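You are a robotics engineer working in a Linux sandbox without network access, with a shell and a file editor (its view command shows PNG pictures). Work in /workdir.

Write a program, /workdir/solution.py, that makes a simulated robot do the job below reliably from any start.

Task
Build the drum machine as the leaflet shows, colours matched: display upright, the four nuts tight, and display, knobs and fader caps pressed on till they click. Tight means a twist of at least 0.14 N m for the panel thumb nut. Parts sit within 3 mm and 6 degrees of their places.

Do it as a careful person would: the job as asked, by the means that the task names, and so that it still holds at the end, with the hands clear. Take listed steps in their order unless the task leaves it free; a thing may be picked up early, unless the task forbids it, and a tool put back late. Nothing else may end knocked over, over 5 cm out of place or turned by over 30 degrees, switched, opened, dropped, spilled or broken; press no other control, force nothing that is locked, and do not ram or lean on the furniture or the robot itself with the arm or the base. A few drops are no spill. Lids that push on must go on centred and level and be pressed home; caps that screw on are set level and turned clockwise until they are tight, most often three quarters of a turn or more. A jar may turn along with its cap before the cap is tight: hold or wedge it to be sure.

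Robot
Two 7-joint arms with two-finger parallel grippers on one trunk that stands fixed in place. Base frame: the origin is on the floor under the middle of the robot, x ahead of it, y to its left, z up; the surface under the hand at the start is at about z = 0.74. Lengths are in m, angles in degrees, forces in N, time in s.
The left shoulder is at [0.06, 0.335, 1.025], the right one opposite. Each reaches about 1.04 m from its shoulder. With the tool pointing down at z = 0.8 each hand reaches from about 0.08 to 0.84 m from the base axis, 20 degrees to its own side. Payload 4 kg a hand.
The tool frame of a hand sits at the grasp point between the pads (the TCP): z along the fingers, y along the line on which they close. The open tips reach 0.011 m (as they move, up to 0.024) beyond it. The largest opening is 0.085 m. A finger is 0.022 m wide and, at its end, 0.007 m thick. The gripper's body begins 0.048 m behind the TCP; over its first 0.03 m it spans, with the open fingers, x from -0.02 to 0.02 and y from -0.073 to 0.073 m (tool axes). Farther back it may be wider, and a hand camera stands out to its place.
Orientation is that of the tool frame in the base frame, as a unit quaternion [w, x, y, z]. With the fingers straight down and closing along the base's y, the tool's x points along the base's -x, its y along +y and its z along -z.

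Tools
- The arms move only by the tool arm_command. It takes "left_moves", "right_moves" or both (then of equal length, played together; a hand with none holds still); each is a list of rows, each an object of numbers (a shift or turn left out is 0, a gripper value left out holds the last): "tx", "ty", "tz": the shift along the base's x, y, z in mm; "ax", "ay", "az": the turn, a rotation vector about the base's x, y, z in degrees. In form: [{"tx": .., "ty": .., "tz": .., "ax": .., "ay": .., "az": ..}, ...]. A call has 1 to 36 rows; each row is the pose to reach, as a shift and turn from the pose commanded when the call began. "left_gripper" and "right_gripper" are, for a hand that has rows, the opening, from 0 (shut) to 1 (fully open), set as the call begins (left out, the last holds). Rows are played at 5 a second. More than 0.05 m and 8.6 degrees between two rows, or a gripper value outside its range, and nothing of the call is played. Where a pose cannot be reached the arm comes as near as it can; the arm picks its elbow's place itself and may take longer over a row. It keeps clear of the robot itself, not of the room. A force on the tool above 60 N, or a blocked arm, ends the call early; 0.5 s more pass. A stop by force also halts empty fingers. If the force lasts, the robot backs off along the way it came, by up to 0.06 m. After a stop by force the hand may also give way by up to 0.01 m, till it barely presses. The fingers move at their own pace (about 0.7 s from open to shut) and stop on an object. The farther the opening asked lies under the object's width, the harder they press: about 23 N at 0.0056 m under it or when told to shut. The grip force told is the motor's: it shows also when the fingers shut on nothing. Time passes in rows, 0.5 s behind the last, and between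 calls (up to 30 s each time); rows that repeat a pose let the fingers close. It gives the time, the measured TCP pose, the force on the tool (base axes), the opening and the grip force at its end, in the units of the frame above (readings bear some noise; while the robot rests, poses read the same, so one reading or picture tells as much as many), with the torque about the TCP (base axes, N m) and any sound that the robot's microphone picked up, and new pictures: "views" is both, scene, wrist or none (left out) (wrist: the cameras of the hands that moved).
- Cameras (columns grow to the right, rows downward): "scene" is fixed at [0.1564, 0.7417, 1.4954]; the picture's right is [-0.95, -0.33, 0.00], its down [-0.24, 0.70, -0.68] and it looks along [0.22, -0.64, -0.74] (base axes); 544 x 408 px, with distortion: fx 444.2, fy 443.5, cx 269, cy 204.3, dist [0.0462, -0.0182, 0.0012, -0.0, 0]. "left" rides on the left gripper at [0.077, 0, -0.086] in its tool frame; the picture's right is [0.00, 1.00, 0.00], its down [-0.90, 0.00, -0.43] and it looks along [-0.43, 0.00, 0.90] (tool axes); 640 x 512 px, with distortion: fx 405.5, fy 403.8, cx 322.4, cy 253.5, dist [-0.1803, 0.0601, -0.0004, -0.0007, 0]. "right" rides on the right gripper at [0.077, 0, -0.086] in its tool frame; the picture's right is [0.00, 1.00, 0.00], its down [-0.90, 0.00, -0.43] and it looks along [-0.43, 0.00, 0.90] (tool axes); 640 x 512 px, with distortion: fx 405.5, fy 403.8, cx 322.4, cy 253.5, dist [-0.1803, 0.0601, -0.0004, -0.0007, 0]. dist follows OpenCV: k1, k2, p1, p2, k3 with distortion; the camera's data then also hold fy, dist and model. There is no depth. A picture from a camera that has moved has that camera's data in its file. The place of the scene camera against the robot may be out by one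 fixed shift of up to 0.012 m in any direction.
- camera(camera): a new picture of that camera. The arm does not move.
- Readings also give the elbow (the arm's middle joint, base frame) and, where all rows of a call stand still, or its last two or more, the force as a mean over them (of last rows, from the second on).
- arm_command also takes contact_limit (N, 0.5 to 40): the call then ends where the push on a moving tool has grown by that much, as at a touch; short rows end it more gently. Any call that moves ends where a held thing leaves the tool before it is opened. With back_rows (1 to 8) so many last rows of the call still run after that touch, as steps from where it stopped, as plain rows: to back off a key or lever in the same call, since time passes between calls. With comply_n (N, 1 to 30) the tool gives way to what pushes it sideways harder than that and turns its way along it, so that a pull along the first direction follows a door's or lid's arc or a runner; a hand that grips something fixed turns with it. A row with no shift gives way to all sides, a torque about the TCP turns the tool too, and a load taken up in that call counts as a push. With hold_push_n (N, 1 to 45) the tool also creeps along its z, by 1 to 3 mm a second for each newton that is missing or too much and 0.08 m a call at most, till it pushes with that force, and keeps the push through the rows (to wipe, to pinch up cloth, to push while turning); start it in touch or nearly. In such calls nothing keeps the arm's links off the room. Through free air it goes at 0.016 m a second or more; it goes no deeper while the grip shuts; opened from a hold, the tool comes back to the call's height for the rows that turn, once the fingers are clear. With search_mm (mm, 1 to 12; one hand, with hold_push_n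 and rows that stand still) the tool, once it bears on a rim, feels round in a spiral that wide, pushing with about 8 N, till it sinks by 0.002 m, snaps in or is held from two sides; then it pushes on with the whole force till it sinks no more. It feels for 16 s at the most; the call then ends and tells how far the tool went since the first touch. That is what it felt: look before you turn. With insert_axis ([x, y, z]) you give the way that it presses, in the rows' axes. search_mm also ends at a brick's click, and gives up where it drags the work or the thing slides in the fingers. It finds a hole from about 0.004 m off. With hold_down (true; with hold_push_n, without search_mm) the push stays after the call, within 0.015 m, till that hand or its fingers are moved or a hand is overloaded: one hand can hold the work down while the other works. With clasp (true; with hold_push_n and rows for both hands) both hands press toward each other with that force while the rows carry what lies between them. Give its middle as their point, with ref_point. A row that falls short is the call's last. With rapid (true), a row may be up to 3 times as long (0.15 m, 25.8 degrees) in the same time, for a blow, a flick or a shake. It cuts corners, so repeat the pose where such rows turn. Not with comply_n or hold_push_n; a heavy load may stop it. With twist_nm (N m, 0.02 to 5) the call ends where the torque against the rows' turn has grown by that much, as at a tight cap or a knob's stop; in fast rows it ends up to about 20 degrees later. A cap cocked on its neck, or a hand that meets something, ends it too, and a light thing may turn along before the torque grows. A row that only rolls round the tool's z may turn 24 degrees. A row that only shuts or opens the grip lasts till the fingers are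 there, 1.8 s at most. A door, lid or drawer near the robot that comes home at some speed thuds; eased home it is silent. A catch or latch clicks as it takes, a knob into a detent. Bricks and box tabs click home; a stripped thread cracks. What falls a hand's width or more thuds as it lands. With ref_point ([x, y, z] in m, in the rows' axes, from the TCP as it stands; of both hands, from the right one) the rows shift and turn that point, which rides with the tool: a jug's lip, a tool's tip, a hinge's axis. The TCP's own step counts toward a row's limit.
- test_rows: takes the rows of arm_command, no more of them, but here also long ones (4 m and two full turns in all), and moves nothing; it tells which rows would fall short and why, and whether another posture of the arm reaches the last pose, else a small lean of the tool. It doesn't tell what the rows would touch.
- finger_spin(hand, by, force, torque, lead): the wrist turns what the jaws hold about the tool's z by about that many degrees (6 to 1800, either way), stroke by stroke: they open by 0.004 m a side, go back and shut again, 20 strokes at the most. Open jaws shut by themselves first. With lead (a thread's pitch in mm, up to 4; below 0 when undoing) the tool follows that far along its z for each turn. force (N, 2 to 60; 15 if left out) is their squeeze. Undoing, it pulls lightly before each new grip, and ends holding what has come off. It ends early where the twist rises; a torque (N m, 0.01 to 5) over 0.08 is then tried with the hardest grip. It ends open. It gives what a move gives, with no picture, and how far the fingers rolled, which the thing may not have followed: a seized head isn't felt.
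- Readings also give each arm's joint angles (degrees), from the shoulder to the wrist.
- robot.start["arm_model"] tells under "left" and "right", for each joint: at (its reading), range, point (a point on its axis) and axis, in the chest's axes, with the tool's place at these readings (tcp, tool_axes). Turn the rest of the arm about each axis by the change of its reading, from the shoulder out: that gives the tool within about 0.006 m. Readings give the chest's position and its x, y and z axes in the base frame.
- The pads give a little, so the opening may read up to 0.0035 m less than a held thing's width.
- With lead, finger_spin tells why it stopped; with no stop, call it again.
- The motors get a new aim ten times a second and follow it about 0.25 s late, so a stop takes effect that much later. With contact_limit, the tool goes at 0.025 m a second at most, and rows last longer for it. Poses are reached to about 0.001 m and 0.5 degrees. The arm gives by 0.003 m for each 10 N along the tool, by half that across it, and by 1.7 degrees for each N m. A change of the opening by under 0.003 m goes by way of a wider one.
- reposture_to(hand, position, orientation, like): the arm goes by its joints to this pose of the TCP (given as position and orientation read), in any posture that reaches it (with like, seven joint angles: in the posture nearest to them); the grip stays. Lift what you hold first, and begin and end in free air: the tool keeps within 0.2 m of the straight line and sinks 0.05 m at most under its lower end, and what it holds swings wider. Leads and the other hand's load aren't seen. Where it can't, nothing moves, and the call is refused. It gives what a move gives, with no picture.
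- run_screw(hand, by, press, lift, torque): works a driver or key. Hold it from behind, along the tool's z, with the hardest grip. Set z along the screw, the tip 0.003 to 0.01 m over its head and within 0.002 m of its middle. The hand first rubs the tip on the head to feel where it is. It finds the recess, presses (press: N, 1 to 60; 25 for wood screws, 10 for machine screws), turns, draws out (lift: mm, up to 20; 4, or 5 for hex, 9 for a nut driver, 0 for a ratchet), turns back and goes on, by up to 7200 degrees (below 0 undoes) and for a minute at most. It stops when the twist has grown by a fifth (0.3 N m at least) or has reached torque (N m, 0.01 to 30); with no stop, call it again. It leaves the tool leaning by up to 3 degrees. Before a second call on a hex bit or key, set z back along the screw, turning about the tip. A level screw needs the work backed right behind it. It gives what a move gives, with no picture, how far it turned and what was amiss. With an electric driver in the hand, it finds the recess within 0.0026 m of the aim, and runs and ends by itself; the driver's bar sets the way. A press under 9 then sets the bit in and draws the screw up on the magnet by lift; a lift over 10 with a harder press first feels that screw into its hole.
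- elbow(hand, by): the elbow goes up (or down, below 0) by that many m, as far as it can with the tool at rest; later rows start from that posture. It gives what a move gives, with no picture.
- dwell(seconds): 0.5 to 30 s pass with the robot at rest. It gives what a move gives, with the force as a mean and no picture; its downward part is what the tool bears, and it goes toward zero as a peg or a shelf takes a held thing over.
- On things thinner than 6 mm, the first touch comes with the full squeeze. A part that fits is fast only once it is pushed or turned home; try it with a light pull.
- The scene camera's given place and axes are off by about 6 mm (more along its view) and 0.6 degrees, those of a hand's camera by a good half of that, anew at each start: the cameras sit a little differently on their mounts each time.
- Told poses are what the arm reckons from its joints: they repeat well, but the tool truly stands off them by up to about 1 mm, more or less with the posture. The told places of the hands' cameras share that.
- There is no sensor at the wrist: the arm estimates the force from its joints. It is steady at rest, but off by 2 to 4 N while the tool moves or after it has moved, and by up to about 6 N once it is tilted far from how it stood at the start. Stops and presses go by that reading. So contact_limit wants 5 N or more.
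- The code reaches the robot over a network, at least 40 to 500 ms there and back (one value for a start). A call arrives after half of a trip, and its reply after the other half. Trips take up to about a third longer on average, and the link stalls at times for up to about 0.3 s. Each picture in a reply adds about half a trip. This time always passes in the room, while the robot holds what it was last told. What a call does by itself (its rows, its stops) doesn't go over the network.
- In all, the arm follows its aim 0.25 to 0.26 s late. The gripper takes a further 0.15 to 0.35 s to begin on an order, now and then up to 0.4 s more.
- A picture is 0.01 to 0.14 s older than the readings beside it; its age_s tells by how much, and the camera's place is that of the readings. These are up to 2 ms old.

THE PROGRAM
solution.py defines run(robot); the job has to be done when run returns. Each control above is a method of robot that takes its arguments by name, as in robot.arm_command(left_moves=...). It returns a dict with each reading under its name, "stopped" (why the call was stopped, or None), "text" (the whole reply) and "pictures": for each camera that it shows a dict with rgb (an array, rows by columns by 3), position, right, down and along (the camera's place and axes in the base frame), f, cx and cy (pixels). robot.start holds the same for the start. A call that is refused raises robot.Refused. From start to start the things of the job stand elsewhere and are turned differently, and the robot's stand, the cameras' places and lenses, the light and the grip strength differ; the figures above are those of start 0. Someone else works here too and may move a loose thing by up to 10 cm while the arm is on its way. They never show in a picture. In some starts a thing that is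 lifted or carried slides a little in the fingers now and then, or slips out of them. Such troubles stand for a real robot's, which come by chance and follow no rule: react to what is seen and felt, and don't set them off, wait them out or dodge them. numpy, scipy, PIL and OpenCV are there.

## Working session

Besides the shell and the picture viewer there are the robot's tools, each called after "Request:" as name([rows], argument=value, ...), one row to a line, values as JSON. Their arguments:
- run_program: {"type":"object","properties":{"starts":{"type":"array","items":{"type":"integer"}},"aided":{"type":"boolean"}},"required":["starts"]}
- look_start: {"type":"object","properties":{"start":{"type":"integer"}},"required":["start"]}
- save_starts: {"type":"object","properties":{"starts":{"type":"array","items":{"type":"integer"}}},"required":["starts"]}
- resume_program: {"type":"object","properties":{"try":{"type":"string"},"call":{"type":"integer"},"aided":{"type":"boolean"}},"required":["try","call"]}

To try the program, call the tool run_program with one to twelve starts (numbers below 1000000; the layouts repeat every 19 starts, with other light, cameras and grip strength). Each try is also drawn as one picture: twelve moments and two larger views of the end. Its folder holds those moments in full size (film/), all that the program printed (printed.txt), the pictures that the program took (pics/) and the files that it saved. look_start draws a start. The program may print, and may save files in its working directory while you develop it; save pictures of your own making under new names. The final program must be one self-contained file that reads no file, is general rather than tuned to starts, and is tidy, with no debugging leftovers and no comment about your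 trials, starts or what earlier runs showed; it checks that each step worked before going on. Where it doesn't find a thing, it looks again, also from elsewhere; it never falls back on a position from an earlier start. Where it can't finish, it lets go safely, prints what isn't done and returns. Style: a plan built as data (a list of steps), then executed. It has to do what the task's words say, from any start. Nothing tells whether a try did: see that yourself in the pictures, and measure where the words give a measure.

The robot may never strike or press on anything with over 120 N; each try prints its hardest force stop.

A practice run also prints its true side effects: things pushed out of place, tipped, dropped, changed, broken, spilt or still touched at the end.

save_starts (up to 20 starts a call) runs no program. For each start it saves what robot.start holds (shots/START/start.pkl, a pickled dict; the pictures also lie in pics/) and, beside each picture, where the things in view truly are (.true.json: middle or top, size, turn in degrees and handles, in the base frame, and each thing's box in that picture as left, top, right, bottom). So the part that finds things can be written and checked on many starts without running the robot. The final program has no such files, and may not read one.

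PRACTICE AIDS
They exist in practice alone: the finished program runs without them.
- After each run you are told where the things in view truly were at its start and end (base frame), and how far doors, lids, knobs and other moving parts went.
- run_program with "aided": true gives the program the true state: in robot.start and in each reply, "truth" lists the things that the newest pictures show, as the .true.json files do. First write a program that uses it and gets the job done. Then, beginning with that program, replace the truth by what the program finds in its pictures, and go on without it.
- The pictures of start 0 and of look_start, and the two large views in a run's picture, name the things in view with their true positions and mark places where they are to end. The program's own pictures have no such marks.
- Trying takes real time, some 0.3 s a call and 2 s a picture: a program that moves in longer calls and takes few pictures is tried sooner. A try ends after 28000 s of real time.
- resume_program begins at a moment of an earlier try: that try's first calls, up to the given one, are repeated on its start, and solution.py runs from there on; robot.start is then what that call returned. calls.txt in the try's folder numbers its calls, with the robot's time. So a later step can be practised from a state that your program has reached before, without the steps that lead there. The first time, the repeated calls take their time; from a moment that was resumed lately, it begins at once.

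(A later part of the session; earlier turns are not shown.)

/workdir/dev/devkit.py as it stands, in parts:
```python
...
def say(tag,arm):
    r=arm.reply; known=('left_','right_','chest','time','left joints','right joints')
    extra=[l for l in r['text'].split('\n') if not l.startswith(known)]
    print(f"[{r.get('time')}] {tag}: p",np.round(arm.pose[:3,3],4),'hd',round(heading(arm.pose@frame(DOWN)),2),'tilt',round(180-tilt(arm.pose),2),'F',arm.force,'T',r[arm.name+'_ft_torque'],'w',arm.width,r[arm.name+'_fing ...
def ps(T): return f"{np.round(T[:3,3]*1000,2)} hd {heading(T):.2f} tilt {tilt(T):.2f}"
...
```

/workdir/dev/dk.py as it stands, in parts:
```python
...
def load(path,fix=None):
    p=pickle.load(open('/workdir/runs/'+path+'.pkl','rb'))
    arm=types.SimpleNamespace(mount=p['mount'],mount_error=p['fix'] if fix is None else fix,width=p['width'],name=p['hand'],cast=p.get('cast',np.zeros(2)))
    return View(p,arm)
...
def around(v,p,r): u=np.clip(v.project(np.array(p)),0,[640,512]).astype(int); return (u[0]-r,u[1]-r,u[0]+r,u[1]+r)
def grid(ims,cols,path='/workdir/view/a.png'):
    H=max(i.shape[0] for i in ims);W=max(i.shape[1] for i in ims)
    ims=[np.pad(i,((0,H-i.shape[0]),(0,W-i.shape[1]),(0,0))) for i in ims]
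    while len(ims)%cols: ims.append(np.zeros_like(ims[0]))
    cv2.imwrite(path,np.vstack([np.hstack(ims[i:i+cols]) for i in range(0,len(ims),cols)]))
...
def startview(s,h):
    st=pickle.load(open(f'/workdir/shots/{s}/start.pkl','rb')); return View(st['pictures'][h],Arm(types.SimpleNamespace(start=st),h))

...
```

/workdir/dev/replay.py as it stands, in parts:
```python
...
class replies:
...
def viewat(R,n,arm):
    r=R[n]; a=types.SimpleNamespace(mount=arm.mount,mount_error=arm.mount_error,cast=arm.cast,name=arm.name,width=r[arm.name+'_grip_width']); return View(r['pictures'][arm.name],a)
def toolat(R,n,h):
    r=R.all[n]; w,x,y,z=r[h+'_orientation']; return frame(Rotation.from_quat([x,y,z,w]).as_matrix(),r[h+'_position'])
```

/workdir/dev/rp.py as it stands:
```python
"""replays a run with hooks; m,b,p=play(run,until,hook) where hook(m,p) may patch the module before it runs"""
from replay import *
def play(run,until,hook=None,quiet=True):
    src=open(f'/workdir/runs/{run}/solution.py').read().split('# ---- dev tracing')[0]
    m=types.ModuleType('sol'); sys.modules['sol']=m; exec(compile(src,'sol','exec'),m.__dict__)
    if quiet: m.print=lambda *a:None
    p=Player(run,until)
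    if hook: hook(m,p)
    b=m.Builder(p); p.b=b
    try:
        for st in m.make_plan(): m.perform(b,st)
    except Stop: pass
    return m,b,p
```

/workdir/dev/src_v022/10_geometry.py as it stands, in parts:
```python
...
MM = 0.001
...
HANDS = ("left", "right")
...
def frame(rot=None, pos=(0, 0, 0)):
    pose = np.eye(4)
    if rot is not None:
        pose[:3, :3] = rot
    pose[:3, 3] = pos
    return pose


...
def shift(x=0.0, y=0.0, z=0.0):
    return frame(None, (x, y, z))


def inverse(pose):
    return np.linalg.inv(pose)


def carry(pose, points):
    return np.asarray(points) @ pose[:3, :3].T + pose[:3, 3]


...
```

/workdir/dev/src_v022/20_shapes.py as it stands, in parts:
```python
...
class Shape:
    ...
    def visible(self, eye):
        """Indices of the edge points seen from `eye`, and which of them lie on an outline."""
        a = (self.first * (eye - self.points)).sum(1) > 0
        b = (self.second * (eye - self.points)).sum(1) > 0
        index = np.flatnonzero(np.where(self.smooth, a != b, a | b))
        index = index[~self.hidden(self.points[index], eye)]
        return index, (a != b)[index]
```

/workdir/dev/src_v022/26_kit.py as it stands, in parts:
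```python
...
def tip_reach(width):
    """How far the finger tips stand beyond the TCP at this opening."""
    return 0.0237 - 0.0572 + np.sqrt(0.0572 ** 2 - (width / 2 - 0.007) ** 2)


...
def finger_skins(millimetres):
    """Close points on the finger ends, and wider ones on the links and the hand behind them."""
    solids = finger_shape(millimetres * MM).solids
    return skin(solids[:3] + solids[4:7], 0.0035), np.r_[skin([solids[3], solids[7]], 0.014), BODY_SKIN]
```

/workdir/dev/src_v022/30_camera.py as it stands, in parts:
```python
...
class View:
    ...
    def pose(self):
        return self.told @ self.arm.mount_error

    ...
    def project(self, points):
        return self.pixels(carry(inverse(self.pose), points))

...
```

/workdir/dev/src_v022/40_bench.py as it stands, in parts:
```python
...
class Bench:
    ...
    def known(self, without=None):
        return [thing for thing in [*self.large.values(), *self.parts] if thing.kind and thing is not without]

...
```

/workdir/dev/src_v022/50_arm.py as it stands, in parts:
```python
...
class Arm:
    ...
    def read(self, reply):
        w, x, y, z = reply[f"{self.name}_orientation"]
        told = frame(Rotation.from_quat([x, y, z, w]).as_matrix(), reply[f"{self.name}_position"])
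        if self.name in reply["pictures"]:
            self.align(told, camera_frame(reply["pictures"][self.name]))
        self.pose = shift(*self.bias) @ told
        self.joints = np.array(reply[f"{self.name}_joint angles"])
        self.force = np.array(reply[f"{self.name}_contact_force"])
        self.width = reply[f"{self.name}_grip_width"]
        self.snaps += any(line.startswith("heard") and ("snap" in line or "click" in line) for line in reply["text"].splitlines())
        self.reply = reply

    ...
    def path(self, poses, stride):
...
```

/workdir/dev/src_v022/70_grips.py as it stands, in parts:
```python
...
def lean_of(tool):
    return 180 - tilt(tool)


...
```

```bash
cd /workdir && sed -n 1,85p runs/022_start40/log.txt
```

```text
[0 #0] STEP survey the bench
[48 #11] STEP calibrate the right camera
[75 #16]   cam [3.2, -1.0, -2.9, 0.2, -0.1, -0.2]
[75 #16] STEP calibrate the left camera
[104 #22]   cam [-0.6, 0.3, 3.6, 0.1, 0.1, -0.6]
[104 #22] STEP spot the small parts
[104 #22]   case [597.1, 95.1, 748.7] hd-89.1 t0.0 stock 18: k16@395,-119 k15@443,-38 k15@406,-278 r35@422,252 r34@496,311 r19@465,106 r18@338,62 o35@391,371 o34@457,361 y35@459,523 y35@344,471 y20@327,-163 y18@343,181 y18@356,26 y18@489,-218 y16@366,327 g20@404,-192 b19@416,35
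[104 #22] STEP make the case ready
[111 #23]   lettering True
[111 #23] STEP fit the board
[111 #23]   plan  board [613, 387, 776] t0: left seat cost0.4 w0.057/0.065 lean0
[121 #26]     measure>deck s0.75 [-1.2, -1.4, 0.2] hd0.1 t0.0
[126 #27]     confirm>deck s0.79 [-0.1, -0.1, -0.1] hd-0.0 t0.2
[131 #29]     grasped w0.0573
[136 #31]     in hand [-0.2, -0.7, 0.0] hd0.1 t0.2
[138 #32]     in hand [-0.2, -0.7, 0.0] hd0.1 t0.2
[141 #33]     lowered True [0.5, 1.2, 0.4] hd-0.1 t0.5 F[-1.6, 3.5, 1.6]
[156 #38]     measure>deck s0.83 [0.4, 0.4, 0.4] hd0.1 t0.2
[156 #38]     measure>deck s0.76 [0.0, 0.1, -0.2] hd0.0 t0.0
[156 #38] STEP fit the rear red pad
[165 #40]     seen 2v at [496, 311, 758]: 1.67 e0.67 red pad [494, 312, 760] t0 | 0.92 e0.34 red pad [493, 311, 756] t142
[165 #40]   plan red pad [494, 312, 760] t0: left seat cost0.2 w0.026/0.034 lean0
[169 #41]     confirm s0.85 [-0.0, 0.0, -0.0] hd-0.2 t0.0
[174 #43]     grasped w0.0259
[179 #45]     in hand [0.0, 0.2, -0.0] hd-0.0 t0.0
[179 #45]     confirm>deck s0.74 [-0.4, 0.4, 0.3] hd0.1 t0.0
[182 #46]     lowered True [0.3, -0.5, 0.7] hd-0.3 t0.1 F[0.0, 1.0, 2.7]
[185 #48]     looks_seated>deck s0.78 [0.4, 0.3, -0.0] hd-0.1 t0.0
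[185 #48]     looks_seated s0.83 [0.2, -0.5, -1.2] hd0.0 t0.0
[185 #48] STEP fit the rear orange pad
[195 #50]     seen 2v at [456, 359, 758]: 1.60 e0.59 orange pad [456, 362, 760] t1 | 0.87 e0.25 orange pad [455, 361, 759] t27
[195 #50]   plan orange pad [456, 362, 760] t0: left seat cost0.3 w0.026/0.034 lean0
[199 #51]     confirm s0.61 [-0.2, -0.1, -0.0] hd0.4 t0.0
[204 #53]     grasped w0.0259
[209 #55]     in hand [0.0, -0.3, 0.0] hd-0.0 t0.0
[209 #55]     confirm>deck s0.79 [-0.4, -0.5, 0.1] hd0.0 t0.0
[212 #56]     lowered True [-0.1, -0.1, 0.8] hd0.1 t0.1 F[-0.2, 1.3, 3.8]
[215 #58]     looks_seated>deck s0.81 [-0.2, 0.1, -0.1] hd0.0 t0.0
[215 #58]     looks_seated s0.67 [-0.3, 0.1, -0.6] hd0.8 t0.0
[215 #58] STEP fit the rear yellow pad
[225 #60]     seen 2v at [344, 471, 749]: 1.73 e0.72 yellow pad [342, 474, 751] t1 | 0.96 e0.38 yellow pad [344, 474, 745] t150
[225 #60]   plan yellow pad [342, 474, 751] t0: left seat cost0.3 w0.026/0.034 lean0
[229 #61]     confirm s0.75 [0.2, 0.0, -0.0] hd0.2 t0.0
[233 #63]     grasped w0.0259
[240 #65]     in hand [-0.2, 0.2, -0.2] hd0.0 t0.0
[240 #65]     confirm>deck s0.78 [0.2, -0.7, -0.2] hd-0.1 t0.0
[243 #66]     lowered True [0.4, 0.1, 0.6] hd0.1 t0.3 F[-1.2, 2.0, 3.3]
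[246 #68]     looks_seated>deck s0.80 [-0.0, 0.0, 0.0] hd0.0 t0.0
[246 #68]     looks_seated s0.73 [-0.2, -0.0, -0.3] hd0.6 t0.0
[246 #68] STEP fit the front red pad
[254 #70]     seen 2v at [422, 252, 758]: 1.59 e0.63 red pad [421, 253, 761] t0 | 0.88 e0.31 red pad [421, 254, 754] t145
[254 #70]   plan red pad [421, 253, 761] t0: left seat cost0.2 w0.026/0.034 lean0
[259 #71]     confirm s0.69 [0.2, 0.4, -0.0] hd-0.1 t0.0
[264 #73]     grasped w0.0259
[268 #75]     in hand [0.4, 0.2, -0.3] hd0.0 t0.0
[268 #75]     confirm>deck s0.79 [-0.9, 1.0, 0.2] hd0.0 t0.0
[271 #76]     lowered True [-0.2, 0.4, 0.9] hd-0.2 t0.3 F[-0.4, 1.7, 4.8]
[275 #78]     looks_seated>deck s0.78 [0.2, -0.2, 0.2] hd-0.0 t0.0
[275 #78]     looks_seated s0.79 [-0.4, -0.3, -1.1] hd-0.4 t0.0
[275 #78] STEP fit the front orange pad
[284 #80]     seen 2v at [391, 371, 756]: 1.70 e0.70 orange pad [390, 372, 760] t0 | 1.70 e0.70 orange pad [390, 372, 760] t0
[284 #80]   removal orange pad [390, 372, 760] t0: [424.0, 150.0, 749.2] hd-24.6 t0.0
[284 #80]   plan orange pad [390, 372, 760] t0: left stage [424.0, 150.0, 749.2] hd-24.6 t0.0 cost0.0 w0.034/0.042 lean0
[289 #81]     confirm s0.76 [0.2, 0.2, -0.0] hd-0.1 t0.0
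[294 #83]     grasped w0.0264
[313 #90]     seen 2v at [424, 150, 760]: 1.73 e0.76 orange pad [424, 151, 760] t0 | 1.03 e0.41 orange pad [425, 149, 754] t161
[313 #90]   plan orange pad [424, 151, 760] t0: left seat cost1.6 w0.026/0.034 lean0
[318 #91]     confirm s0.76 [-0.0, -0.0, -0.0] hd0.0 t0.0
[322 #93]     grasped w0.0259
[327 #95]     in hand [0.2, -0.7, -0.5] hd-0.0 t0.0
[327 #95]     confirm>deck s0.76 [0.1, -0.5, -0.3] hd-0.0 t0.0
[330 #96]     lowered True [0.1, 0.6, 1.7] hd-0.4 t0.4 F[0.0, 1.7, 3.9]
[334 #98]     looks_seated>deck s0.81 [-0.1, 0.2, -0.0] hd0.0 t0.0
[334 #98]     looks_seated s0.82 [0.0, -0.5, -0.5] hd-0.1 t0.0
[334 #98] STEP fit the front yellow pad
[344 #100]     seen 2v at [459, 523, 752]: 1.64 e0.64 yellow pad [458, 526, 758] t25 | 1.28 e0.33 yellow pad [457, 526, 757] t10
[344 #100]   plan yellow pad [458, 526, 758] t25: left seat cost1.6 w0.026/0.034 lean25
[348 #101]     confirm s0.76 [-0.0, -0.0, -0.0] hd0.1 t0.0
[353 #103]     grasped w0.0259
[360 #105]     in hand [0.2, 0.1, 0.1] hd-0.0 t0.0
[360 #105]     confirm>deck s0.82 [-0.3, 0.0, -0.0] hd0.0 t0.0
[363 #106]     lowered True [-0.6, 0.2, 0.5] hd-0.1 t0.0 F[-0.9, 3.6, 3.0]
[366 #108]     looks_seated>deck s0.83 [0.2, -0.3, -0.1] hd0.0 t0.0
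[366 #108]     looks_seated s0.78 [-0.5, -0.3, -0.4] hd0.0 t0.0
[366 #108] STEP fit the display
```

```bash
cd /workdir && sed -n 85,150p runs/022_start40/log.txt; cd dev; python3 - <<'E'
from replay import *
for run,h,ns in (('022_start40','left',range(329,333)),('022_start40','left',range(337,341)),('022_start40','left',range(362,366)),('022_start44','right',range(327,331)),('022_start44','right',range(339,343)),('022_start44','right',range(351,355))):
    R=replies(run)
    for n in ns:
        r=R.all[n]; print(run,n,np.round(np.array(r[h+'_position'])*1e3,1),'w',r[h+'_grip_width'],'ff',r[h+'_finger_force'],'F',r[h+'_contact_force'],r['stopped'])
    print()
E
```

```text
[366 #108] STEP fit the display
[374 #110]     seen 2v at [395, -119, 758]: 1.90 e0.78  fader cap [396, -122, 757] t1 | 1.69 e0.78  fader cap [396, -122, 757] t178
[382 #112]     seen 2v at [443, -38, 758]: 1.85 e0.70  fader cap [442, -40, 756] t3 | 1.71 e0.77  fader cap [442, -41, 757] t178
[385 #113]     seen 3v at [443, -38, 758]: 1.91 e0.74  fader cap [442, -40, 757] t1 | 1.90 e0.74  fader cap [442, -40, 757] t1
[403 #117]     seen 2v at [406, -278, 758]: 1.82 e0.77  fader cap [407, -278, 756] t1 | 1.82 e0.77  fader cap [407, -278, 756] t1
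[413 #119]     reposture right  [299.1, -581.0, 1030.1] F [-0.8, 1.7, -0.5] w 0.0851 []
[435 #124]     seen 2v at [616, -41, 758]: 0.79 e0.04  display [626, -38, 754] t96 | 0.79 e0.05  display [623, -37, 750] t94
[439 #125]     seen 3v at [616, -41, 758]: 1.17 e0.30  display [623, -38, 761] t89 | 1.08 e0.35  display [623, -38, 761] t89
[439 #125]   removal  display [623, -38, 761] t89: none
[439 #125]   plan  display [623, -38, 761] t89: none
[451 #127]     seen 2v at [605, -27, 759]: 
[454 #128]     seen 3v at [605, -27, 759]: 1.58 e0.51 green knob [607, -32, 762] t89 | 1.17 e0.37 green knob [606, -32, 762] t90
[454 #128]   removal  display [623, -38, 761] t89: none
[454 #128]   plan  display [623, -38, 761] t89: none
[454 #128]   removal green knob [607, -32, 762] t89: none
[454 #128]   removal  display [623, -38, 761] t89: none
[454 #128]   plan  display [623, -38, 761] t89: none
[454 #128] !! SETBACK there is no way to bring the display to its place
[463 #130]     seen 2v at [623, -38, 761]: 1.02 e0.30  display [618, -37, 754] t110 | 0.99 e0.29  display [618, -37, 754] t110
[469 #131]     seen 3v at [623, -38, 761]: 0.97 e0.24  display [630, -37, 755] t108 | 0.92 e0.23  display [630, -37, 755] t108
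[517 #143]   case [596.7, 96.5, 749.4] hd-89.2 t0.0 stock 25: k15@396,-122 k15@442,-40 k15@407,-278 g18@607,-32 k10@639,-41 k18@351,66 k11@453,-367 k11@390,-367 r20@465,106 r20@335,63 o10@767,588 y22@327,-162 y20@342,182 y20@489,-218 y19@356,25 y18@365,327 g20@402,-192 g12@517,41 b19@416,35
[530 #145]     seen 2v at [351, 66, 749]: 1.81 e0.63  display [342, 69, 749] t1 | 1.51 e0.55  display [342, 69, 748] t1
[530 #145]   plan  display [342, 69, 749] t0: right seat cost1.4 w0.022/0.030 lean0
[534 #146]     confirm s0.59 [-0.6, -0.0, -0.0] hd-0.8 t0.0
[538 #148]     grasped w0.0221
[545 #150]     in hand [0.2, -0.1, 0.2] hd-0.0 t0.0
[545 #150]     confirm>deck s0.71 [-2.2, -0.5, -1.2] hd-0.5 t0.0
[551 #152]     arm_comma right {'hold_push_n': 10} [641.9, 29.6, 797.1] F [-3.3, 0.4, 9.7] w 0.0221 []
[557 #153]     arm_comma right {'hold_push_n': 10, 'search_mm': 3} [641.9, 29.9, 791.6] F [0.9, 1.3, 2.0] w 0.0221 ['the right tool went since the first touch: [-0.0002, 0.0002, -0.0054]', 'heard: snap', 'stopped in row 8: it sank and bears again, or is held from two sides']
[557 #153]     lowered True [-1.0, 0.1, 0.3] hd0.2 t0.6 F[0.9, 1.3, 2.0]
[561 #155] STEP fit the panel
[561 #155]   plan  panel [616, -191, 777] t0: right seat cost0.7 w0.016/0.024 lean0
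[572 #158]     measure>deck s0.76 [-0.1, -0.4, -0.0] hd0.1 t0.0
[578 #159]     confirm>deck s0.93 [0.4, -0.6, -0.8] hd-0.0 t0.1
[583 #161]     grasped w0.0157
[588 #163]     in hand [0.0, -0.6, 0.1] hd-0.1 t0.2
[590 #164]     in hand [0.0, -0.6, 0.1] hd-0.1 t0.2
[592 #165]     lowered True [-0.4, 1.0, 11.8] hd0.0 t0.2 F[0.6, 0.2, 1.9]
[607 #170]     measure>deck s0.92 [-0.5, 0.4, 0.8] hd0.0 t0.1
[607 #170]     measure>deck s0.83 [-0.1, 0.0, -0.2] hd-0.0 t0.0
[607 #170] STEP fit the rear left nut
[619 #172]     reposture right  [298.9, -581.1, 1030.0] F [-0.1, -1.3, 0.2] w 0.0851 []
[628 #174]     seen 2v at [342, 182, 749]: 1.95 e0.76 yellow nut [341, 183, 746] t3 | 1.90 e0.70 yellow nut [341, 183, 746] t5
[628 #174]   plan yellow nut [341, 183, 746] t0: left seat cost0.0 w0.019/0.027 lean0
[632 #175]     confirm s0.67 [-0.1, -0.0, -0.0] hd3.4 t0.0
[637 #177]     grasped w0.0195
[642 #179]     in hand [0.3, 0.0, -0.2] hd0.0 t0.0
[642 #179]     confirm>deck s0.83 [2.0, 0.7, 0.5] hd0.5 t0.0
[648 #181]     arm_comma left {'hold_push_n': 10} [666.1, 210.9, 810.5] F [-5.9, 2.2, 9.9] w 0.0192 []
[665 #182]     arm_comma left {'hold_push_n': 10, 'search_mm': 3} [668.1, 210.3, 808.6] F [6.3, 0.7, 0.7] w 0.0184 ['the left tool went since the first touch: [0.0019, -0.0005, -0.0016]']
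[665 #182]     lowered True [-0.0, -1.4, 3.1] hd-2.7 t1.3 F[6.3, 0.7, 0.7]
[669 #184]     looks_seated>deck s0.89 [0.1, 0.1, -0.2] hd-0.1 t0.0
[669 #184]     looks_seated s0.75 [-0.5, -2.7, -2.5] hd-2.5 t0.0
[672 #185]     confirm>deck s0.88 [-0.2, 0.2, 0.5] hd0.0 t0.0
[677 #187]     grasped w0.0195
[689 #191]     arm_comma left {'twist_nm': 0.35} [665.7, 210.5, 806.1] F [-5.9, -0.1, 0.7] w 0.0184 Tz 0.15 j7 113 []
[703 #195]     arm_comma left {'twist_nm': 0.35} [666.8, 211.1, 805.5] F [-4.8, 0.1, 1.6] w 0.0184 Tz 0.08 j7 108 []
[716 #199]     arm_comma left {'twist_nm': 0.35} [666.7, 210.9, 805.3] F [-5.7, -2.1, -0.1] w 0.0184 Tz 0.12 j7 108 []
[729 #203]     arm_comma left {'twist_nm': 0.35} [667.0, 211.4, 805.7] F [-3.9, -1.6, -0.1] w 0.0184 Tz 0.17 j7 106 []
[745 #207]     arm_comma left {'twist_nm': 0.35} [666.5, 210.9, 805.9] F [-4.4, -2.3, -0.6] w 0.0184 Tz 0.16 j7 110 []
[758 #211]     arm_comma left {'twist_nm': 0.35} [666.7, 211.0, 805.8] F [-4.7, -0.4, 1.2] w 0.0184 Tz 0.14 j7 112 []
[772 #215]     arm_comma left {'twist_nm': 0.35} [666.8, 211.0, 805.1] F [-5.8, 0.3, 0.8] w 0.0184 Tz 0.11 j7 108 []
[812 #217]     finger_sp left  [666.9, 210.8, 803.8] F [-0.3, 0.6, 0.4] w 0.0285 ['fingers rolled: 283.0', 'strokes: 4', 'stopped: the twist at the wrist rose to the torque asked for']
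[816 #219] STEP fit the front left nut
[826 #221]     seen 2v at [489, -218, 758]: 2.00 e0.79 yellow knob [487, -219, 759] t1 | 1.63 e0.85 yellow knob [487, -219, 757] t179
[834 #223]     seen 2v at [354, 28, 749]: 1.95 e0.77 yellow nut [354, 26, 747] t2 | 1.72 e0.50 yellow nut [354, 26, 746] t13
022_start40 329 [450.  198.9 806.3] w 0.0275 ff 0.1 F [0.5, 0.2, 0.6] None
022_start40 330 [432.8 165.3 774.2] w 0.0275 ff 0.3 F [0.6, 5.0, 4.1] None
022_start40 331 [432.8 165.2 774.2] w 0.0275 ff 0.0 F [0.2, 5.5, 3.8] None
022_start40 332 [450.6 195.8 807.2] w 0.0275 ff 0.1 F [-0.2, 0.6, 1.3] None

022_start40 337 [449.6 197.4 806.6] w 0.0275 ff 0.1 F [-0.5, -0.3, -0.2] None
022_start40 338 [433.4 165.6 774.5] w 0.0275 ff 0.2 F [0.1, 5.9, 6.2] None
022_start40 339 [433.4 165.6 774.5] w 0.0275 ff 0.3 F [-0.2, 5.8, 5.9] None
022_start40 340 [449.6 195.  806.8] w 0.0275 ff 0.1 F [-0.9, -0.4, 0.6] None

022_start40 362 [444.7 191.  819.8] w 0.0275 ff 0.0 F [-1.4, 0.4, 0.1] None
022_start40 363 [430.7 161.2 781.4] w 0.0275 ff 0.1 F [-1.1, 0.6, 0.2] None
022_start40 364 [430.8 161.5 781.7] w 0.0184 ff 26.9 F [-1.6, 1.0, 0.9] None
022_start40 365 [430.8 161.7 796.4] w 0.0184 ff 26.7 F [-1.1, -0.1, -0.7] None

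022_start44 327 [322.  155.7 806.9] w 0.0275 ff 0.1 F [-0.3, 0.2, 1.1] None
022_start44 328 [340.1 124.6 775. ] w 0.0281 ff 0.3 F [-1.3, 3.4, 3.0] None
022_start44 329 [340.1 124.5 775. ] w 0.0281 ff 0.1 F [-1.5, 3.3, 2.8] None
022_start44 330 [322.5 153.  807.2] w 0.0275 ff 0.1 F [0.2, -0.9, -0.6] None

022_start44 339 [322.3 155.6 806.7] w 0.0281 ff 0.0 F [-0.5, -0.2, 0.7] None
022_start44 340 [339.2 126.6 775.2] w 0.0281 ff 0.1 F [-1.7, 2.9, 5.1] None
022_start44 341 [339.3 126.5 775.2] w 0.0281 ff 0.5 F [-1.6, 2.9, 4.7] None
022_start44 342 [322.8 154.8 806.8] w 0.0281 ff 0.1 F [0.0, -0.1, -1.0] None

022_start44 351 [326.4 148.3 820.5] w 0.0281 ff 0.1 F [1.1, 1.1, 0.2] None
022_start44 352 [342.3 119.6 781.5] w 0.0281 ff 0.1 F [1.1, -0.9, -1.5] None
022_start44 353 [342.3 119.6 781.7] w 0.0183 ff 26.3 F [1.1, -0.9, -1.0] None
022_start44 354 [341.9 120.2 796.8] w 0.0183 ff 26.7 F [-0.9, 0.1, -2.0] None
```

```bash
cd /workdir/dev; cat > /tmp/a.py <<'E'
from rp import *
for run,h,ns in (('022_start40','left',(330,338,347,355,363)),('022_start44','right',(328,334,340,346,352))):
    m,b,p=play(run,max(ns)+1)
    R=p.R; arm=[a for a in b.rig.arms if a.name==h][0]
    print('bias',arm.bias*1e3,'mat',b.bench.mat.pose[2,3])
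    for n in ns:
        T=toolat(R,n,h); T0=toolat(R,n-1,h); r=R.all[n]
        row=p.sent[n][1][h+'_moves'][-1]
        want=T0[:3,3]*1e3+[row['tx'],row['ty'],row['tz']]
        F=np.array(r[h+'_contact_force'])-R.all[n-1][h+'_contact_force']; Tq=np.array(r[h+'_ft_torque'])-R.all[n-1][h+'_ft_torque']
        fs,body=m.finger_skins(28)
        Tb=shift(*arm.bias)@T
        print(run,n,'got',np.round(T[:3,3]*1e3,1),'want',np.round(want,1),'xz',np.round(T[:3,0],2),'F tool',np.round(T[:3,:3].T@F,1),'Tq tool',np.round(T[:3,:3].T@Tq,2),'lowest finger',round(carry(Tb,fs)[:,2].min()*1e3,1),'body',round(carry(Tb,body)[:,2].min()*1e3,1))
E
python3 /tmp/a.py 2>&1 | tail -20
```

```text
Traceback (most recent call last):
  File "/tmp/a.py", line 1, in <module>
    from rp import *
ModuleNotFoundError: No module named 'rp'
```

```bash
cd /workdir/dev; time PYTHONPATH=/workdir/dev python3 /tmp/a.py 2>&1 | tail -20
```

```text
Traceback (most recent call last):
  File "/tmp/a.py", line 1, in <module>
    from rp import *
  File "/workdir/dev/rp.py", line 2, in <module>
    from replay import *
  File "/workdir/dev/replay.py", line 5, in <module>
    from dk import *
  File "/workdir/dev/dk.py", line 2, in <module>
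    for _f in sorted(glob.glob('/workdir/src/[0-8]*.py')): exec(open(_f).read())
                                                           ~~~~^^^^^^^^^^^^^^^^^
  File "<string>", line 5, in <module>
ModuleNotFoundError: No module named 'cv2'
real	0m0.058s
user	0m0.050s
sys	0m0.007s
```

```bash
cd /workdir/dev; echo $PYTHONPATH; cp /tmp/a.py t_a.py; time python3 t_a.py 2>&1 | tail -20
```

```text
bias [ 0.1255644  -0.84518038 -0.01173507] mat 0.7486995598397472
022_start40 330 got [432.8 165.3 774.2] want [432.2 164.2 772.2] xz [ 0.34  0.59 -0.73] F tool [ 0.3 -2.3 -5.5] Tq tool [-0.21 -0.12 -0.04] lowest finger 751.7 body 758.1
022_start40 338 got [433.4 165.6 774.5] want [431.9 164.2 772. ] xz [-0.34 -0.61  0.71] F tool [ 0.6  2.5 -8.6] Tq tool [ 0.15 -0.    0.09] lowest finger 751.7 body 774.8
022_start40 347 got [433.5 165.5 774.3] want [431.6 164.4 772.1] xz [ 0.34  0.61 -0.72] F tool [ 0.4 -0.3 -6.7] Tq tool [-0.13 -0.09 -0.07] lowest finger 751.6 body 760.2
022_start40 355 got [433.2 166.2 774.4] want [432.8 164.3 772.1] xz [-0.33 -0.61  0.72] F tool [-1.2 -1.1 -7.6] Tq tool [-0.24  0.35 -0.02] lowest finger 751.7 body 774.5
022_start40 363 got [430.7 161.2 781.4] want [430.5 161.5 781.3] xz [ 0.38  0.67 -0.64] F tool [ 0.2  0.2 -0.3] Tq tool [0.14 0.03 0.03] lowest finger 757.6 body 781.5
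bias [-0.52049721 -0.84748119  0.08860976] mat 0.7486998868324748
022_start44 328 got [340.1 124.6 775. ] want [341.3 122.1 772.4] xz [-0.35  0.6  -0.72] F tool [ 0.9  0.8 -3.7] Tq tool [ 0.07 -0.13 -0.09] lowest finger 752.4 body 760.4
022_start44 334 got [340.3 123.4 775. ] want [340.8 121.8 773. ] xz [-0.36  0.59 -0.72] F tool [-1.5 -1.8 -2.6] Tq tool [-0.12  0.01  0.08] lowest finger 752.4 body 760.7
022_start44 340 got [339.2 126.6 775.2] want [340.2 124.5 772. ] xz [ 0.34 -0.61  0.72] F tool [ 0.8 -0.5 -5.4] Tq tool [-0.11 -0.   -0.05] lowest finger 752.5 body 775.5
022_start44 346 got [340.  125.6 775.3] want [340.2 124.7 772.9] xz [ 0.34 -0.62  0.7 ] F tool [ 1.   0.3 -3.7] Tq tool [-0.3  -0.04 -0.01] lowest finger 752.5 body 775.8
022_start44 352 got [342.3 119.6 781.5] want [342.1 119.8 781.5] xz [-0.41  0.66 -0.63] F tool [-0.2 -1.1  2.4] Tq tool [-0.12  0.15 -0.03] lowest finger 757.8 body 782.4
real	1m15.748s
user	1m14.738s
sys	0m1.089s
```

```bash
cd /workdir/dev; cat > t_a.py <<'E'
from replay import *
import pickle
def sq(w):
    tip=tip_reach(w); return np.array([[x,s*(w/2+y),tip] for x in(-.011,.011) for s in(-1,1) for y in(0,.0066)])
for d in sorted(glob.glob('/workdir/runs/0[12]*')):
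    if not os.path.exists(d+'/replies.pkl'): continue
    f=open(d+'/replies.pkl','rb'); A=[]
    while True:
        try: A.append(pickle.load(f))
        except Exception: break
    for n,r in enumerate(A):
        if isinstance(r,str) or n==0 or isinstance(A[n-1],str): continue
        for h in HANDS:
            w,x,y,z=r[h+'_orientation']; T=frame(Rotation.from_quat([x,y,z,w]).as_matrix(),r[h+'_position']); wd=r[h+'_grip_width']
            if lean_of(T)<15 or T[2,3]>0.79 or np.linalg.norm(np.array(A[n-1][h+'_position'])-T[:3,3])<0.01: continue
            lo=carry(T,finger_skins(round(wd/MM))[0])[:,2].min(); ls=carry(T,sq(wd))[:,2].min()
            print(os.path.basename(d),n,h,f'lean{lean_of(T):.0f} y-slope{T[2,1]:.2f} w{wd} at',np.round(T[:2,3]*1e3),f'taper {lo*1e3:.1f} square {ls*1e3:.1f}','F',r[h+'_contact_force'],(r['stopped'] or '')[:20])
E
python3 t_a.py 2>&1 | tail -70
```

```text
020_start3 90 right lean19 y-slope0.32 w0.0337 at [340. 220.] taper 744.8 square 744.8 F [-0.2, -0.7, 2.4] 
020_start3 92 right lean19 y-slope0.32 w0.026 at [339. 220.] taper 760.6 square 760.5 F [-1.6, 0.2, 1.4] 
020_start3 141 right lean42 y-slope0.00 w0.0431 at [400.  38.] taper 750.7 square 749.4 F [-2.3, -0.8, 2.0] 
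020_start3 143 right lean42 y-slope0.00 w0.0361 at [400.  38.] taper 764.2 square 762.9 F [-0.6, -0.9, 0.9] 
020_start3 147 right lean52 y-slope-0.00 w0.0 at [419.   2.] taper 767.6 square 766.1 F [0.4, -1.5, 2.7] stopped in row 7 (ri
020_start8 102 right lean25 y-slope0.42 w0.0336 at [350. 317.] taper 744.7 square 744.5 F [-0.3, 0.5, 0.3] 
021_start22 95 right lean18 y-slope0.30 w0.0344 at [341. 218.] taper 746.3 square 746.3 F [-0.2, -0.3, 0.2] 
021_start22 175 right lean45 y-slope-0.01 w0.04 at [421.  -0.] taper 750.6 square 749.1 F [2.2, -0.6, -2.8] 
021_start22 177 right lean45 y-slope-0.01 w0.036 at [421.  -0.] taper 765.3 square 763.8 F [0.4, -0.8, -3.4] 
021_start22 179 right lean45 y-slope0.00 w0.036 at [406.  14.] taper 750.4 square 749.0 F [-3.0, 0.7, 1.6] 
021_start22 258 left lean40 y-slope0.00 w0.028 at [349.  69.] taper 741.4 square 740.1 F [2.1, 0.0, 4.8] 
021_start22 260 left lean40 y-slope0.00 w0.02 at [348.  69.] taper 755.5 square 754.2 F [2.1, -0.9, -0.6] 
021_start22 262 left lean52 y-slope0.00 w0.02 at [402.   5.] taper 750.3 square 748.7 F [-0.8, -0.3, 5.1] 
021_start22 268 left lean46 y-slope-0.00 w0.0276 at [418.  34.] taper 751.3 square 749.9 F [-0.1, 2.7, 1.7] 
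021_start22 270 left lean46 y-slope-0.00 w0.0184 at [418.  34.] taper 766.4 square 765.0 F [-0.7, -0.8, -1.1] 
021_start22 272 left lean45 y-slope0.00 w0.0184 at [403.  -9.] taper 750.9 square 749.5 F [0.7, 1.5, 6.5] 
021_start27 210 left lean30 y-slope0.00 w0.026 at [416. 191.] taper 753.5 square 752.5 F [1.4, 0.1, 0.4] 
021_start27 460 left lean42 y-slope-0.00 w0.0256 at [358.  33.] taper 741.9 square 740.5 F [2.8, -1.2, 1.4] 
021_start27 462 left lean42 y-slope-0.00 w0.0172 at [357.  33.] taper 756.7 square 755.3 F [2.5, -0.2, -1.4] 
021_start27 464 left lean45 y-slope0.00 w0.0172 at [404.  -5.] taper 750.5 square 749.1 F [-0.3, 0.1, 2.6] 
021_start27 470 left lean44 y-slope0.00 w0.0256 at [403.   3.] taper 750.4 square 749.0 F [-1.2, -1.1, 1.6] 
021_start27 472 left lean44 y-slope0.00 w0.0176 at [403.   2.] taper 764.9 square 763.5 F [-0.4, -0.7, -0.5] 
021_start27 474 left lean45 y-slope0.00 w0.0176 at [426.  10.] taper 751.1 square 749.7 F [1.4, 0.2, 3.4] 
021_start27 480 left lean42 y-slope-0.00 w0.0256 at [402.   1.] taper 750.6 square 749.2 F [-1.0, -1.1, 2.0] 
021_start27 482 left lean43 y-slope-0.00 w0.0172 at [401.   1.] taper 765.5 square 764.2 F [-1.8, -0.7, -0.4] 
021_start27 484 left lean45 y-slope0.00 w0.0172 at [427.   9.] taper 751.4 square 750.0 F [2.1, 0.2, 4.3] 
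021_start34 54 right lean20 y-slope0.17 w0.0335 at [300. 231.] taper 748.3 square 747.7 F [0.1, 0.0, -0.8] 
021_start34 77 left lean29 y-slope-0.06 w0.034 at [395. 530.] taper 749.4 square 748.5 F [-2.6, -0.3, -0.4] 
021_start34 371 left lean35 y-slope-0.01 w0.026 at [354.  57.] taper 750.9 square 749.8 F [-3.1, -1.3, 0.0] 
021_start34 375 left lean53 y-slope0.00 w0.0172 at [369.  81.] taper 750.7 square 749.1 F [0.1, -0.2, 3.8] 
021_start36 171 left lean23 y-slope-0.00 w0.0392 at [288. 460.] taper 745.1 square 744.3 F [-0.3, 1.1, -1.2] 
021_start36 173 left lean23 y-slope-0.00 w0.026 at [288. 461.] taper 758.8 square 758.0 F [0.2, 0.7, -1.1] 
021_start36 175 left lean22 y-slope0.00 w0.026 at [374. 159.] taper 753.3 square 752.5 F [-0.1, 0.3, -1.3] 
021_start36 192 right lean17 y-slope0.22 w0.034 at [298. 136.] taper 747.1 square 746.7 F [-0.5, 0.1, 0.2] 
021_start36 416 right lean21 y-slope-0.00 w0.0276 at [297. 194.] taper 742.8 square 742.1 F [-2.4, 0.2, 2.8] 
021_start36 422 right lean21 y-slope-0.00 w0.0276 at [296. 193.] taper 743.2 square 742.5 F [-1.6, -1.0, -0.9] 
021_start36 424 right lean21 y-slope-0.00 w0.0184 at [296. 193.] taper 757.8 square 757.1 F [-0.2, 0.1, -1.7] 
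021_start36 426 right lean30 y-slope-0.00 w0.0184 at [387.  57.] taper 751.1 square 750.1 F [1.1, -2.6, 3.6] 
021_start36 566 left lean18 y-slope-0.00 w0.0281 at [ 286. -153.] taper 742.1 square 741.5 F [0.1, -0.4, -0.1] 
021_start36 568 left lean18 y-slope-0.00 w0.02 at [ 286. -153.] taper 757.1 square 756.4 F [0.5, 0.4, -1.1] 
021_start36 572 left lean45 y-slope-0.00 w0.02 at [356. -62.] taper 752.2 square 750.7 F [-1.0, 0.7, 5.0] 
022_start39 142 right lean45 y-slope-0.01 w0.0432 at [359.  35.] taper 752.7 square 751.3 F [0.9, -0.8, 0.7] 
022_start39 148 right lean45 y-slope0.00 w0.036 at [340.  24.] taper 751.4 square 750.0 F [1.2, 0.2, 5.2] 
022_start39 337 right lean39 y-slope0.00 w0.0281 at [354. -15.] taper 757.1 square 755.8 F [2.5, -0.9, 0.8] 
022_start39 341 right lean53 y-slope-0.00 w0.0185 at [332.  11.] taper 751.2 square 749.7 F [1.6, -0.4, 5.3] 
022_start40 102 left lean25 y-slope0.39 w0.0344 at [457. 536.] taper 745.5 square 745.2 F [-0.8, 2.3, 0.8] 
022_start40 330 left lean47 y-slope0.00 w0.0275 at [433. 165.] taper 751.7 square 750.2 F [0.6, 5.0, 4.1] 
022_start40 338 left lean46 y-slope-0.00 w0.0275 at [433. 166.] taper 751.8 square 750.3 F [0.1, 5.9, 6.2] 
022_start40 347 left lean46 y-slope0.00 w0.0275 at [434. 166.] taper 751.6 square 750.2 F [1.4, 5.9, 5.5] 
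022_start40 355 left lean46 y-slope-0.00 w0.0275 at [433. 166.] taper 751.7 square 750.3 F [1.5, 5.0, 4.7] 
022_start40 363 left lean39 y-slope-0.00 w0.0275 at [431. 161.] taper 757.7 square 756.4 F [-1.1, 0.6, 0.2] 
022_start40 367 left lean53 y-slope0.00 w0.0184 at [456.  -9.] taper 751.1 square 749.6 F [0.7, 1.4, 3.7] 
022_start42 88 left lean23 y-slope-0.00 w0.026 at [369. 162.] taper 754.4 square 753.7 F [-0.8, -0.5, 2.3] 
022_start43 429 left lean36 y-slope0.00 w0.0281 at [353. -51.] taper 750.5 square 749.3 F [-2.4, 1.5, 2.6] 
022_start43 431 left lean36 y-slope0.00 w0.02 at [353. -50.] taper 764.7 square 763.5 F [-1.0, 0.6, 0.7] 
022_start43 433 left lean53 y-slope-0.00 w0.02 at [379. -30.] taper 750.7 square 749.2 F [-3.5, 1.0, 3.9] 
022_start43 460 left lean45 y-slope-0.00 w0.02 at [356. -47.] taper 750.4 square 749.0 F [-1.4, 1.5, 4.5] 
022_start43 462 left lean45 y-slope-0.00 w0.0121 at [356. -47.] taper 764.7 square 763.3 F [-2.4, 0.4, 1.5] 
022_start43 464 left lean45 y-slope-0.00 w0.0121 at [380. -22.] taper 750.6 square 749.2 F [-1.4, 0.8, 6.6] 
022_start44 57 left lean16 y-slope0.01 w0.0389 at [254. 404.] taper 753.8 square 753.2 F [0.0, 0.1, 1.0] 
022_start44 61 left lean38 y-slope0.00 w0.0261 at [357. 122.] taper 757.0 square 755.8 F [-0.7, -1.1, 5.4] 
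022_start44 328 right lean46 y-slope0.00 w0.0281 at [340. 125.] taper 752.3 square 750.9 F [-1.3, 3.4, 3.0] 
022_start44 334 right lean46 y-slope0.00 w0.0275 at [340. 123.] taper 752.3 square 750.9 F [-2.4, -0.3, 3.6] 
022_start44 340 right lean46 y-slope-0.00 w0.0281 at [339. 127.] taper 752.5 square 751.0 F [-1.7, 2.9, 5.1] 
022_start44 346 right lean45 y-slope-0.00 w0.0281 at [340. 126.] taper 752.4 square 751.0 F [-1.7, 1.9, 2.9] 
022_start44 352 right lean39 y-slope0.00 w0.0281 at [342. 120.] taper 757.8 square 756.5 F [1.1, -0.9, -1.5] 
022_start44 356 right lean53 y-slope-0.00 w0.0183 at [336. -13.] taper 751.7 square 750.2 F [-0.6, -0.9, 6.3] 
022_start45 99 left lean23 y-slope0.00 w0.026 at [368. 140.] taper 754.2 square 753.5 F [-0.7, 2.0, 1.6] 
022_start45 118 right lean18 y-slope0.02 w0.0403 at [291. -15.] taper 742.9 square 742.3 F [-0.7, 0.5, -0.5] 
022_start45 120 right lean18 y-slope0.02 w0.0359 at [291. -15.] taper 758.0 square 757.4 F [-0.5, -0.5, -2.5] 
```

```bash
cd /workdir/dev; cat dk.py | head -40; cat > t_a.py <<'E'
from rp import *
m,b,p=play('022_start40',129)
R=p.R; ims=[]
for n in (120,121,122,123,124,125,126,127,128):
    r=R[n]
    for h in r['pictures']:
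        arm=[a for a in b.rig.arms if a.name==h][0]
        v=viewat(R,n,arm); im=v.rgb.copy()
        for t in b.bench.known():
            if t.kind.name in('case','board') or not t.fitted:
                idx,_=t.kind.shape.visible(carry(inverse(t.pose),v.eye))
                for q in v.project(carry(t.pose,t.kind.shape.points[idx])).round().astype(int):
                    if 0<=q[0]<640 and 0<=q[1]<512: im[q[1],q[0]]=(255,0,255) if t.kind.name in('case','board') else (255,255,0)
        cv2.putText(im,f'{n} {h}',(10,30),0,1,(255,255,255),2); ims.append(im)
ims=ims[:9]
while len(ims)%3: ims.append(ims[0]*0)
cv2.imwrite('/workdir/view/a.png',np.vstack([np.hstack(ims[i:i+3]) for i in range(0,len(ims),3)])[:,:,::-1])
E
python3 t_a.py 2>&1 | tail
```

```text
import glob,pickle,types,sys
for _f in sorted(glob.glob('/workdir/src/[0-8]*.py')): exec(open(_f).read())
def load(path,fix=None):
    p=pickle.load(open('/workdir/runs/'+path+'.pkl','rb'))
    arm=types.SimpleNamespace(mount=p['mount'],mount_error=p['fix'] if fix is None else fix,width=p['width'],name=p['hand'],cast=p.get('cast',np.zeros(2)))
    return View(p,arm)
def ps(T): return f"{np.round(T[:3,3]*1000,2)} hd {heading(T):.2f} tilt {tilt(T):.2f}"
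def draw(v,items,sc=2,box=None,gamma=1):
    im=cv2.resize((255*(v.rgb[:,:,::-1]/255.)**gamma).astype(np.uint8),None,fx=sc,fy=sc,interpolation=cv2.INTER_CUBIC)
    for shape,pose in items:
        idx,_=shape.visible(carry(inverse(pose),v.eye)); P=carry(pose,shape.points[idx])
        if not len(P): continue
        for u in v.project(P[v.shows(P)]):
            cv2.circle(im,(int(round((u[0]+.5)*sc-.5)),int(round((u[1]+.5)*sc-.5))),0 if sc<4 else 1,(255,0,255),-1)
    if box is not None:
        im=cv2.copyMakeBorder(im,200*sc,200*sc,200*sc,200*sc,0); im=im[(box[1]+200)*sc:(box[3]+200)*sc,(box[0]+200)*sc:(box[2]+200)*sc]
    return im
def around(v,p,r): u=np.clip(v.project(np.array(p)),0,[640,512]).astype(int); return (u[0]-r,u[1]-r,u[0]+r,u[1]+r)
def grid(ims,cols,path='/workdir/view/a.png'):
    H=max(i.shape[0] for i in ims);W=max(i.shape[1] for i in ims)
    ims=[np.pad(i,((0,H-i.shape[0]),(0,W-i.shape[1]),(0,0))) for i in ims]
    while len(ims)%cols: ims.append(np.zeros_like(ims[0]))
    cv2.imwrite(path,np.vstack([np.hstack(ims[i:i+cols]) for i in range(0,len(ims),cols)]))
def fitdims(views,build,P,T,freepose=(),reaches=(3,2,1.5,1.5,1.2),cover=()):
    P=dict(P); keys=list(P)
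    for reach in reaches:
        sh=build(**P); obs=[v.edges(sh,T,reach,cover) for v in views]; w=np.concatenate([o.weight for o in obs])
        from scipy.spatial import cKDTree
        idx=[cKDTree(sh.points).query(o.points)[1] if len(o.points) else np.zeros(0,int) for o in obs]
        def res(x):
            s=build(**{k:P[k]+x[i] for i,k in enumerate(keys)})
            st=np.zeros(6); st[list(freepose)]=x[len(keys):]; Q=nudge(T,st)
            return np.concatenate([((v.project(carry(Q,s.points[i]))-o.found)*o.across).sum(1) for v,i,o in zip(views,idx,obs)])
        x=robust_step(res,w,reach/3,np.r_[[1.]*len(keys),FREE[list(freepose)]])
        for i,k in enumerate(keys): P[k]+=x[i]
        st=np.zeros(6); st[list(freepose)]=x[len(keys):]; T=nudge(T,st)
    print(', '.join(f'{k}={v:.2f}' for k,v in P.items()),'|',ps(T))
    return P,T
PAL=np.array([(90,0,90),(128,128,128),(120,90,60),(110,170,200),(235,245,245),(0,0,0),(0,0,255),(0,128,255),(0,255,255),(0,200,0),(255,0,0)],np.uint8)
def lab(v): im=PAL[v.labels]; im[~v.clear]=(90,0,90); return im
```

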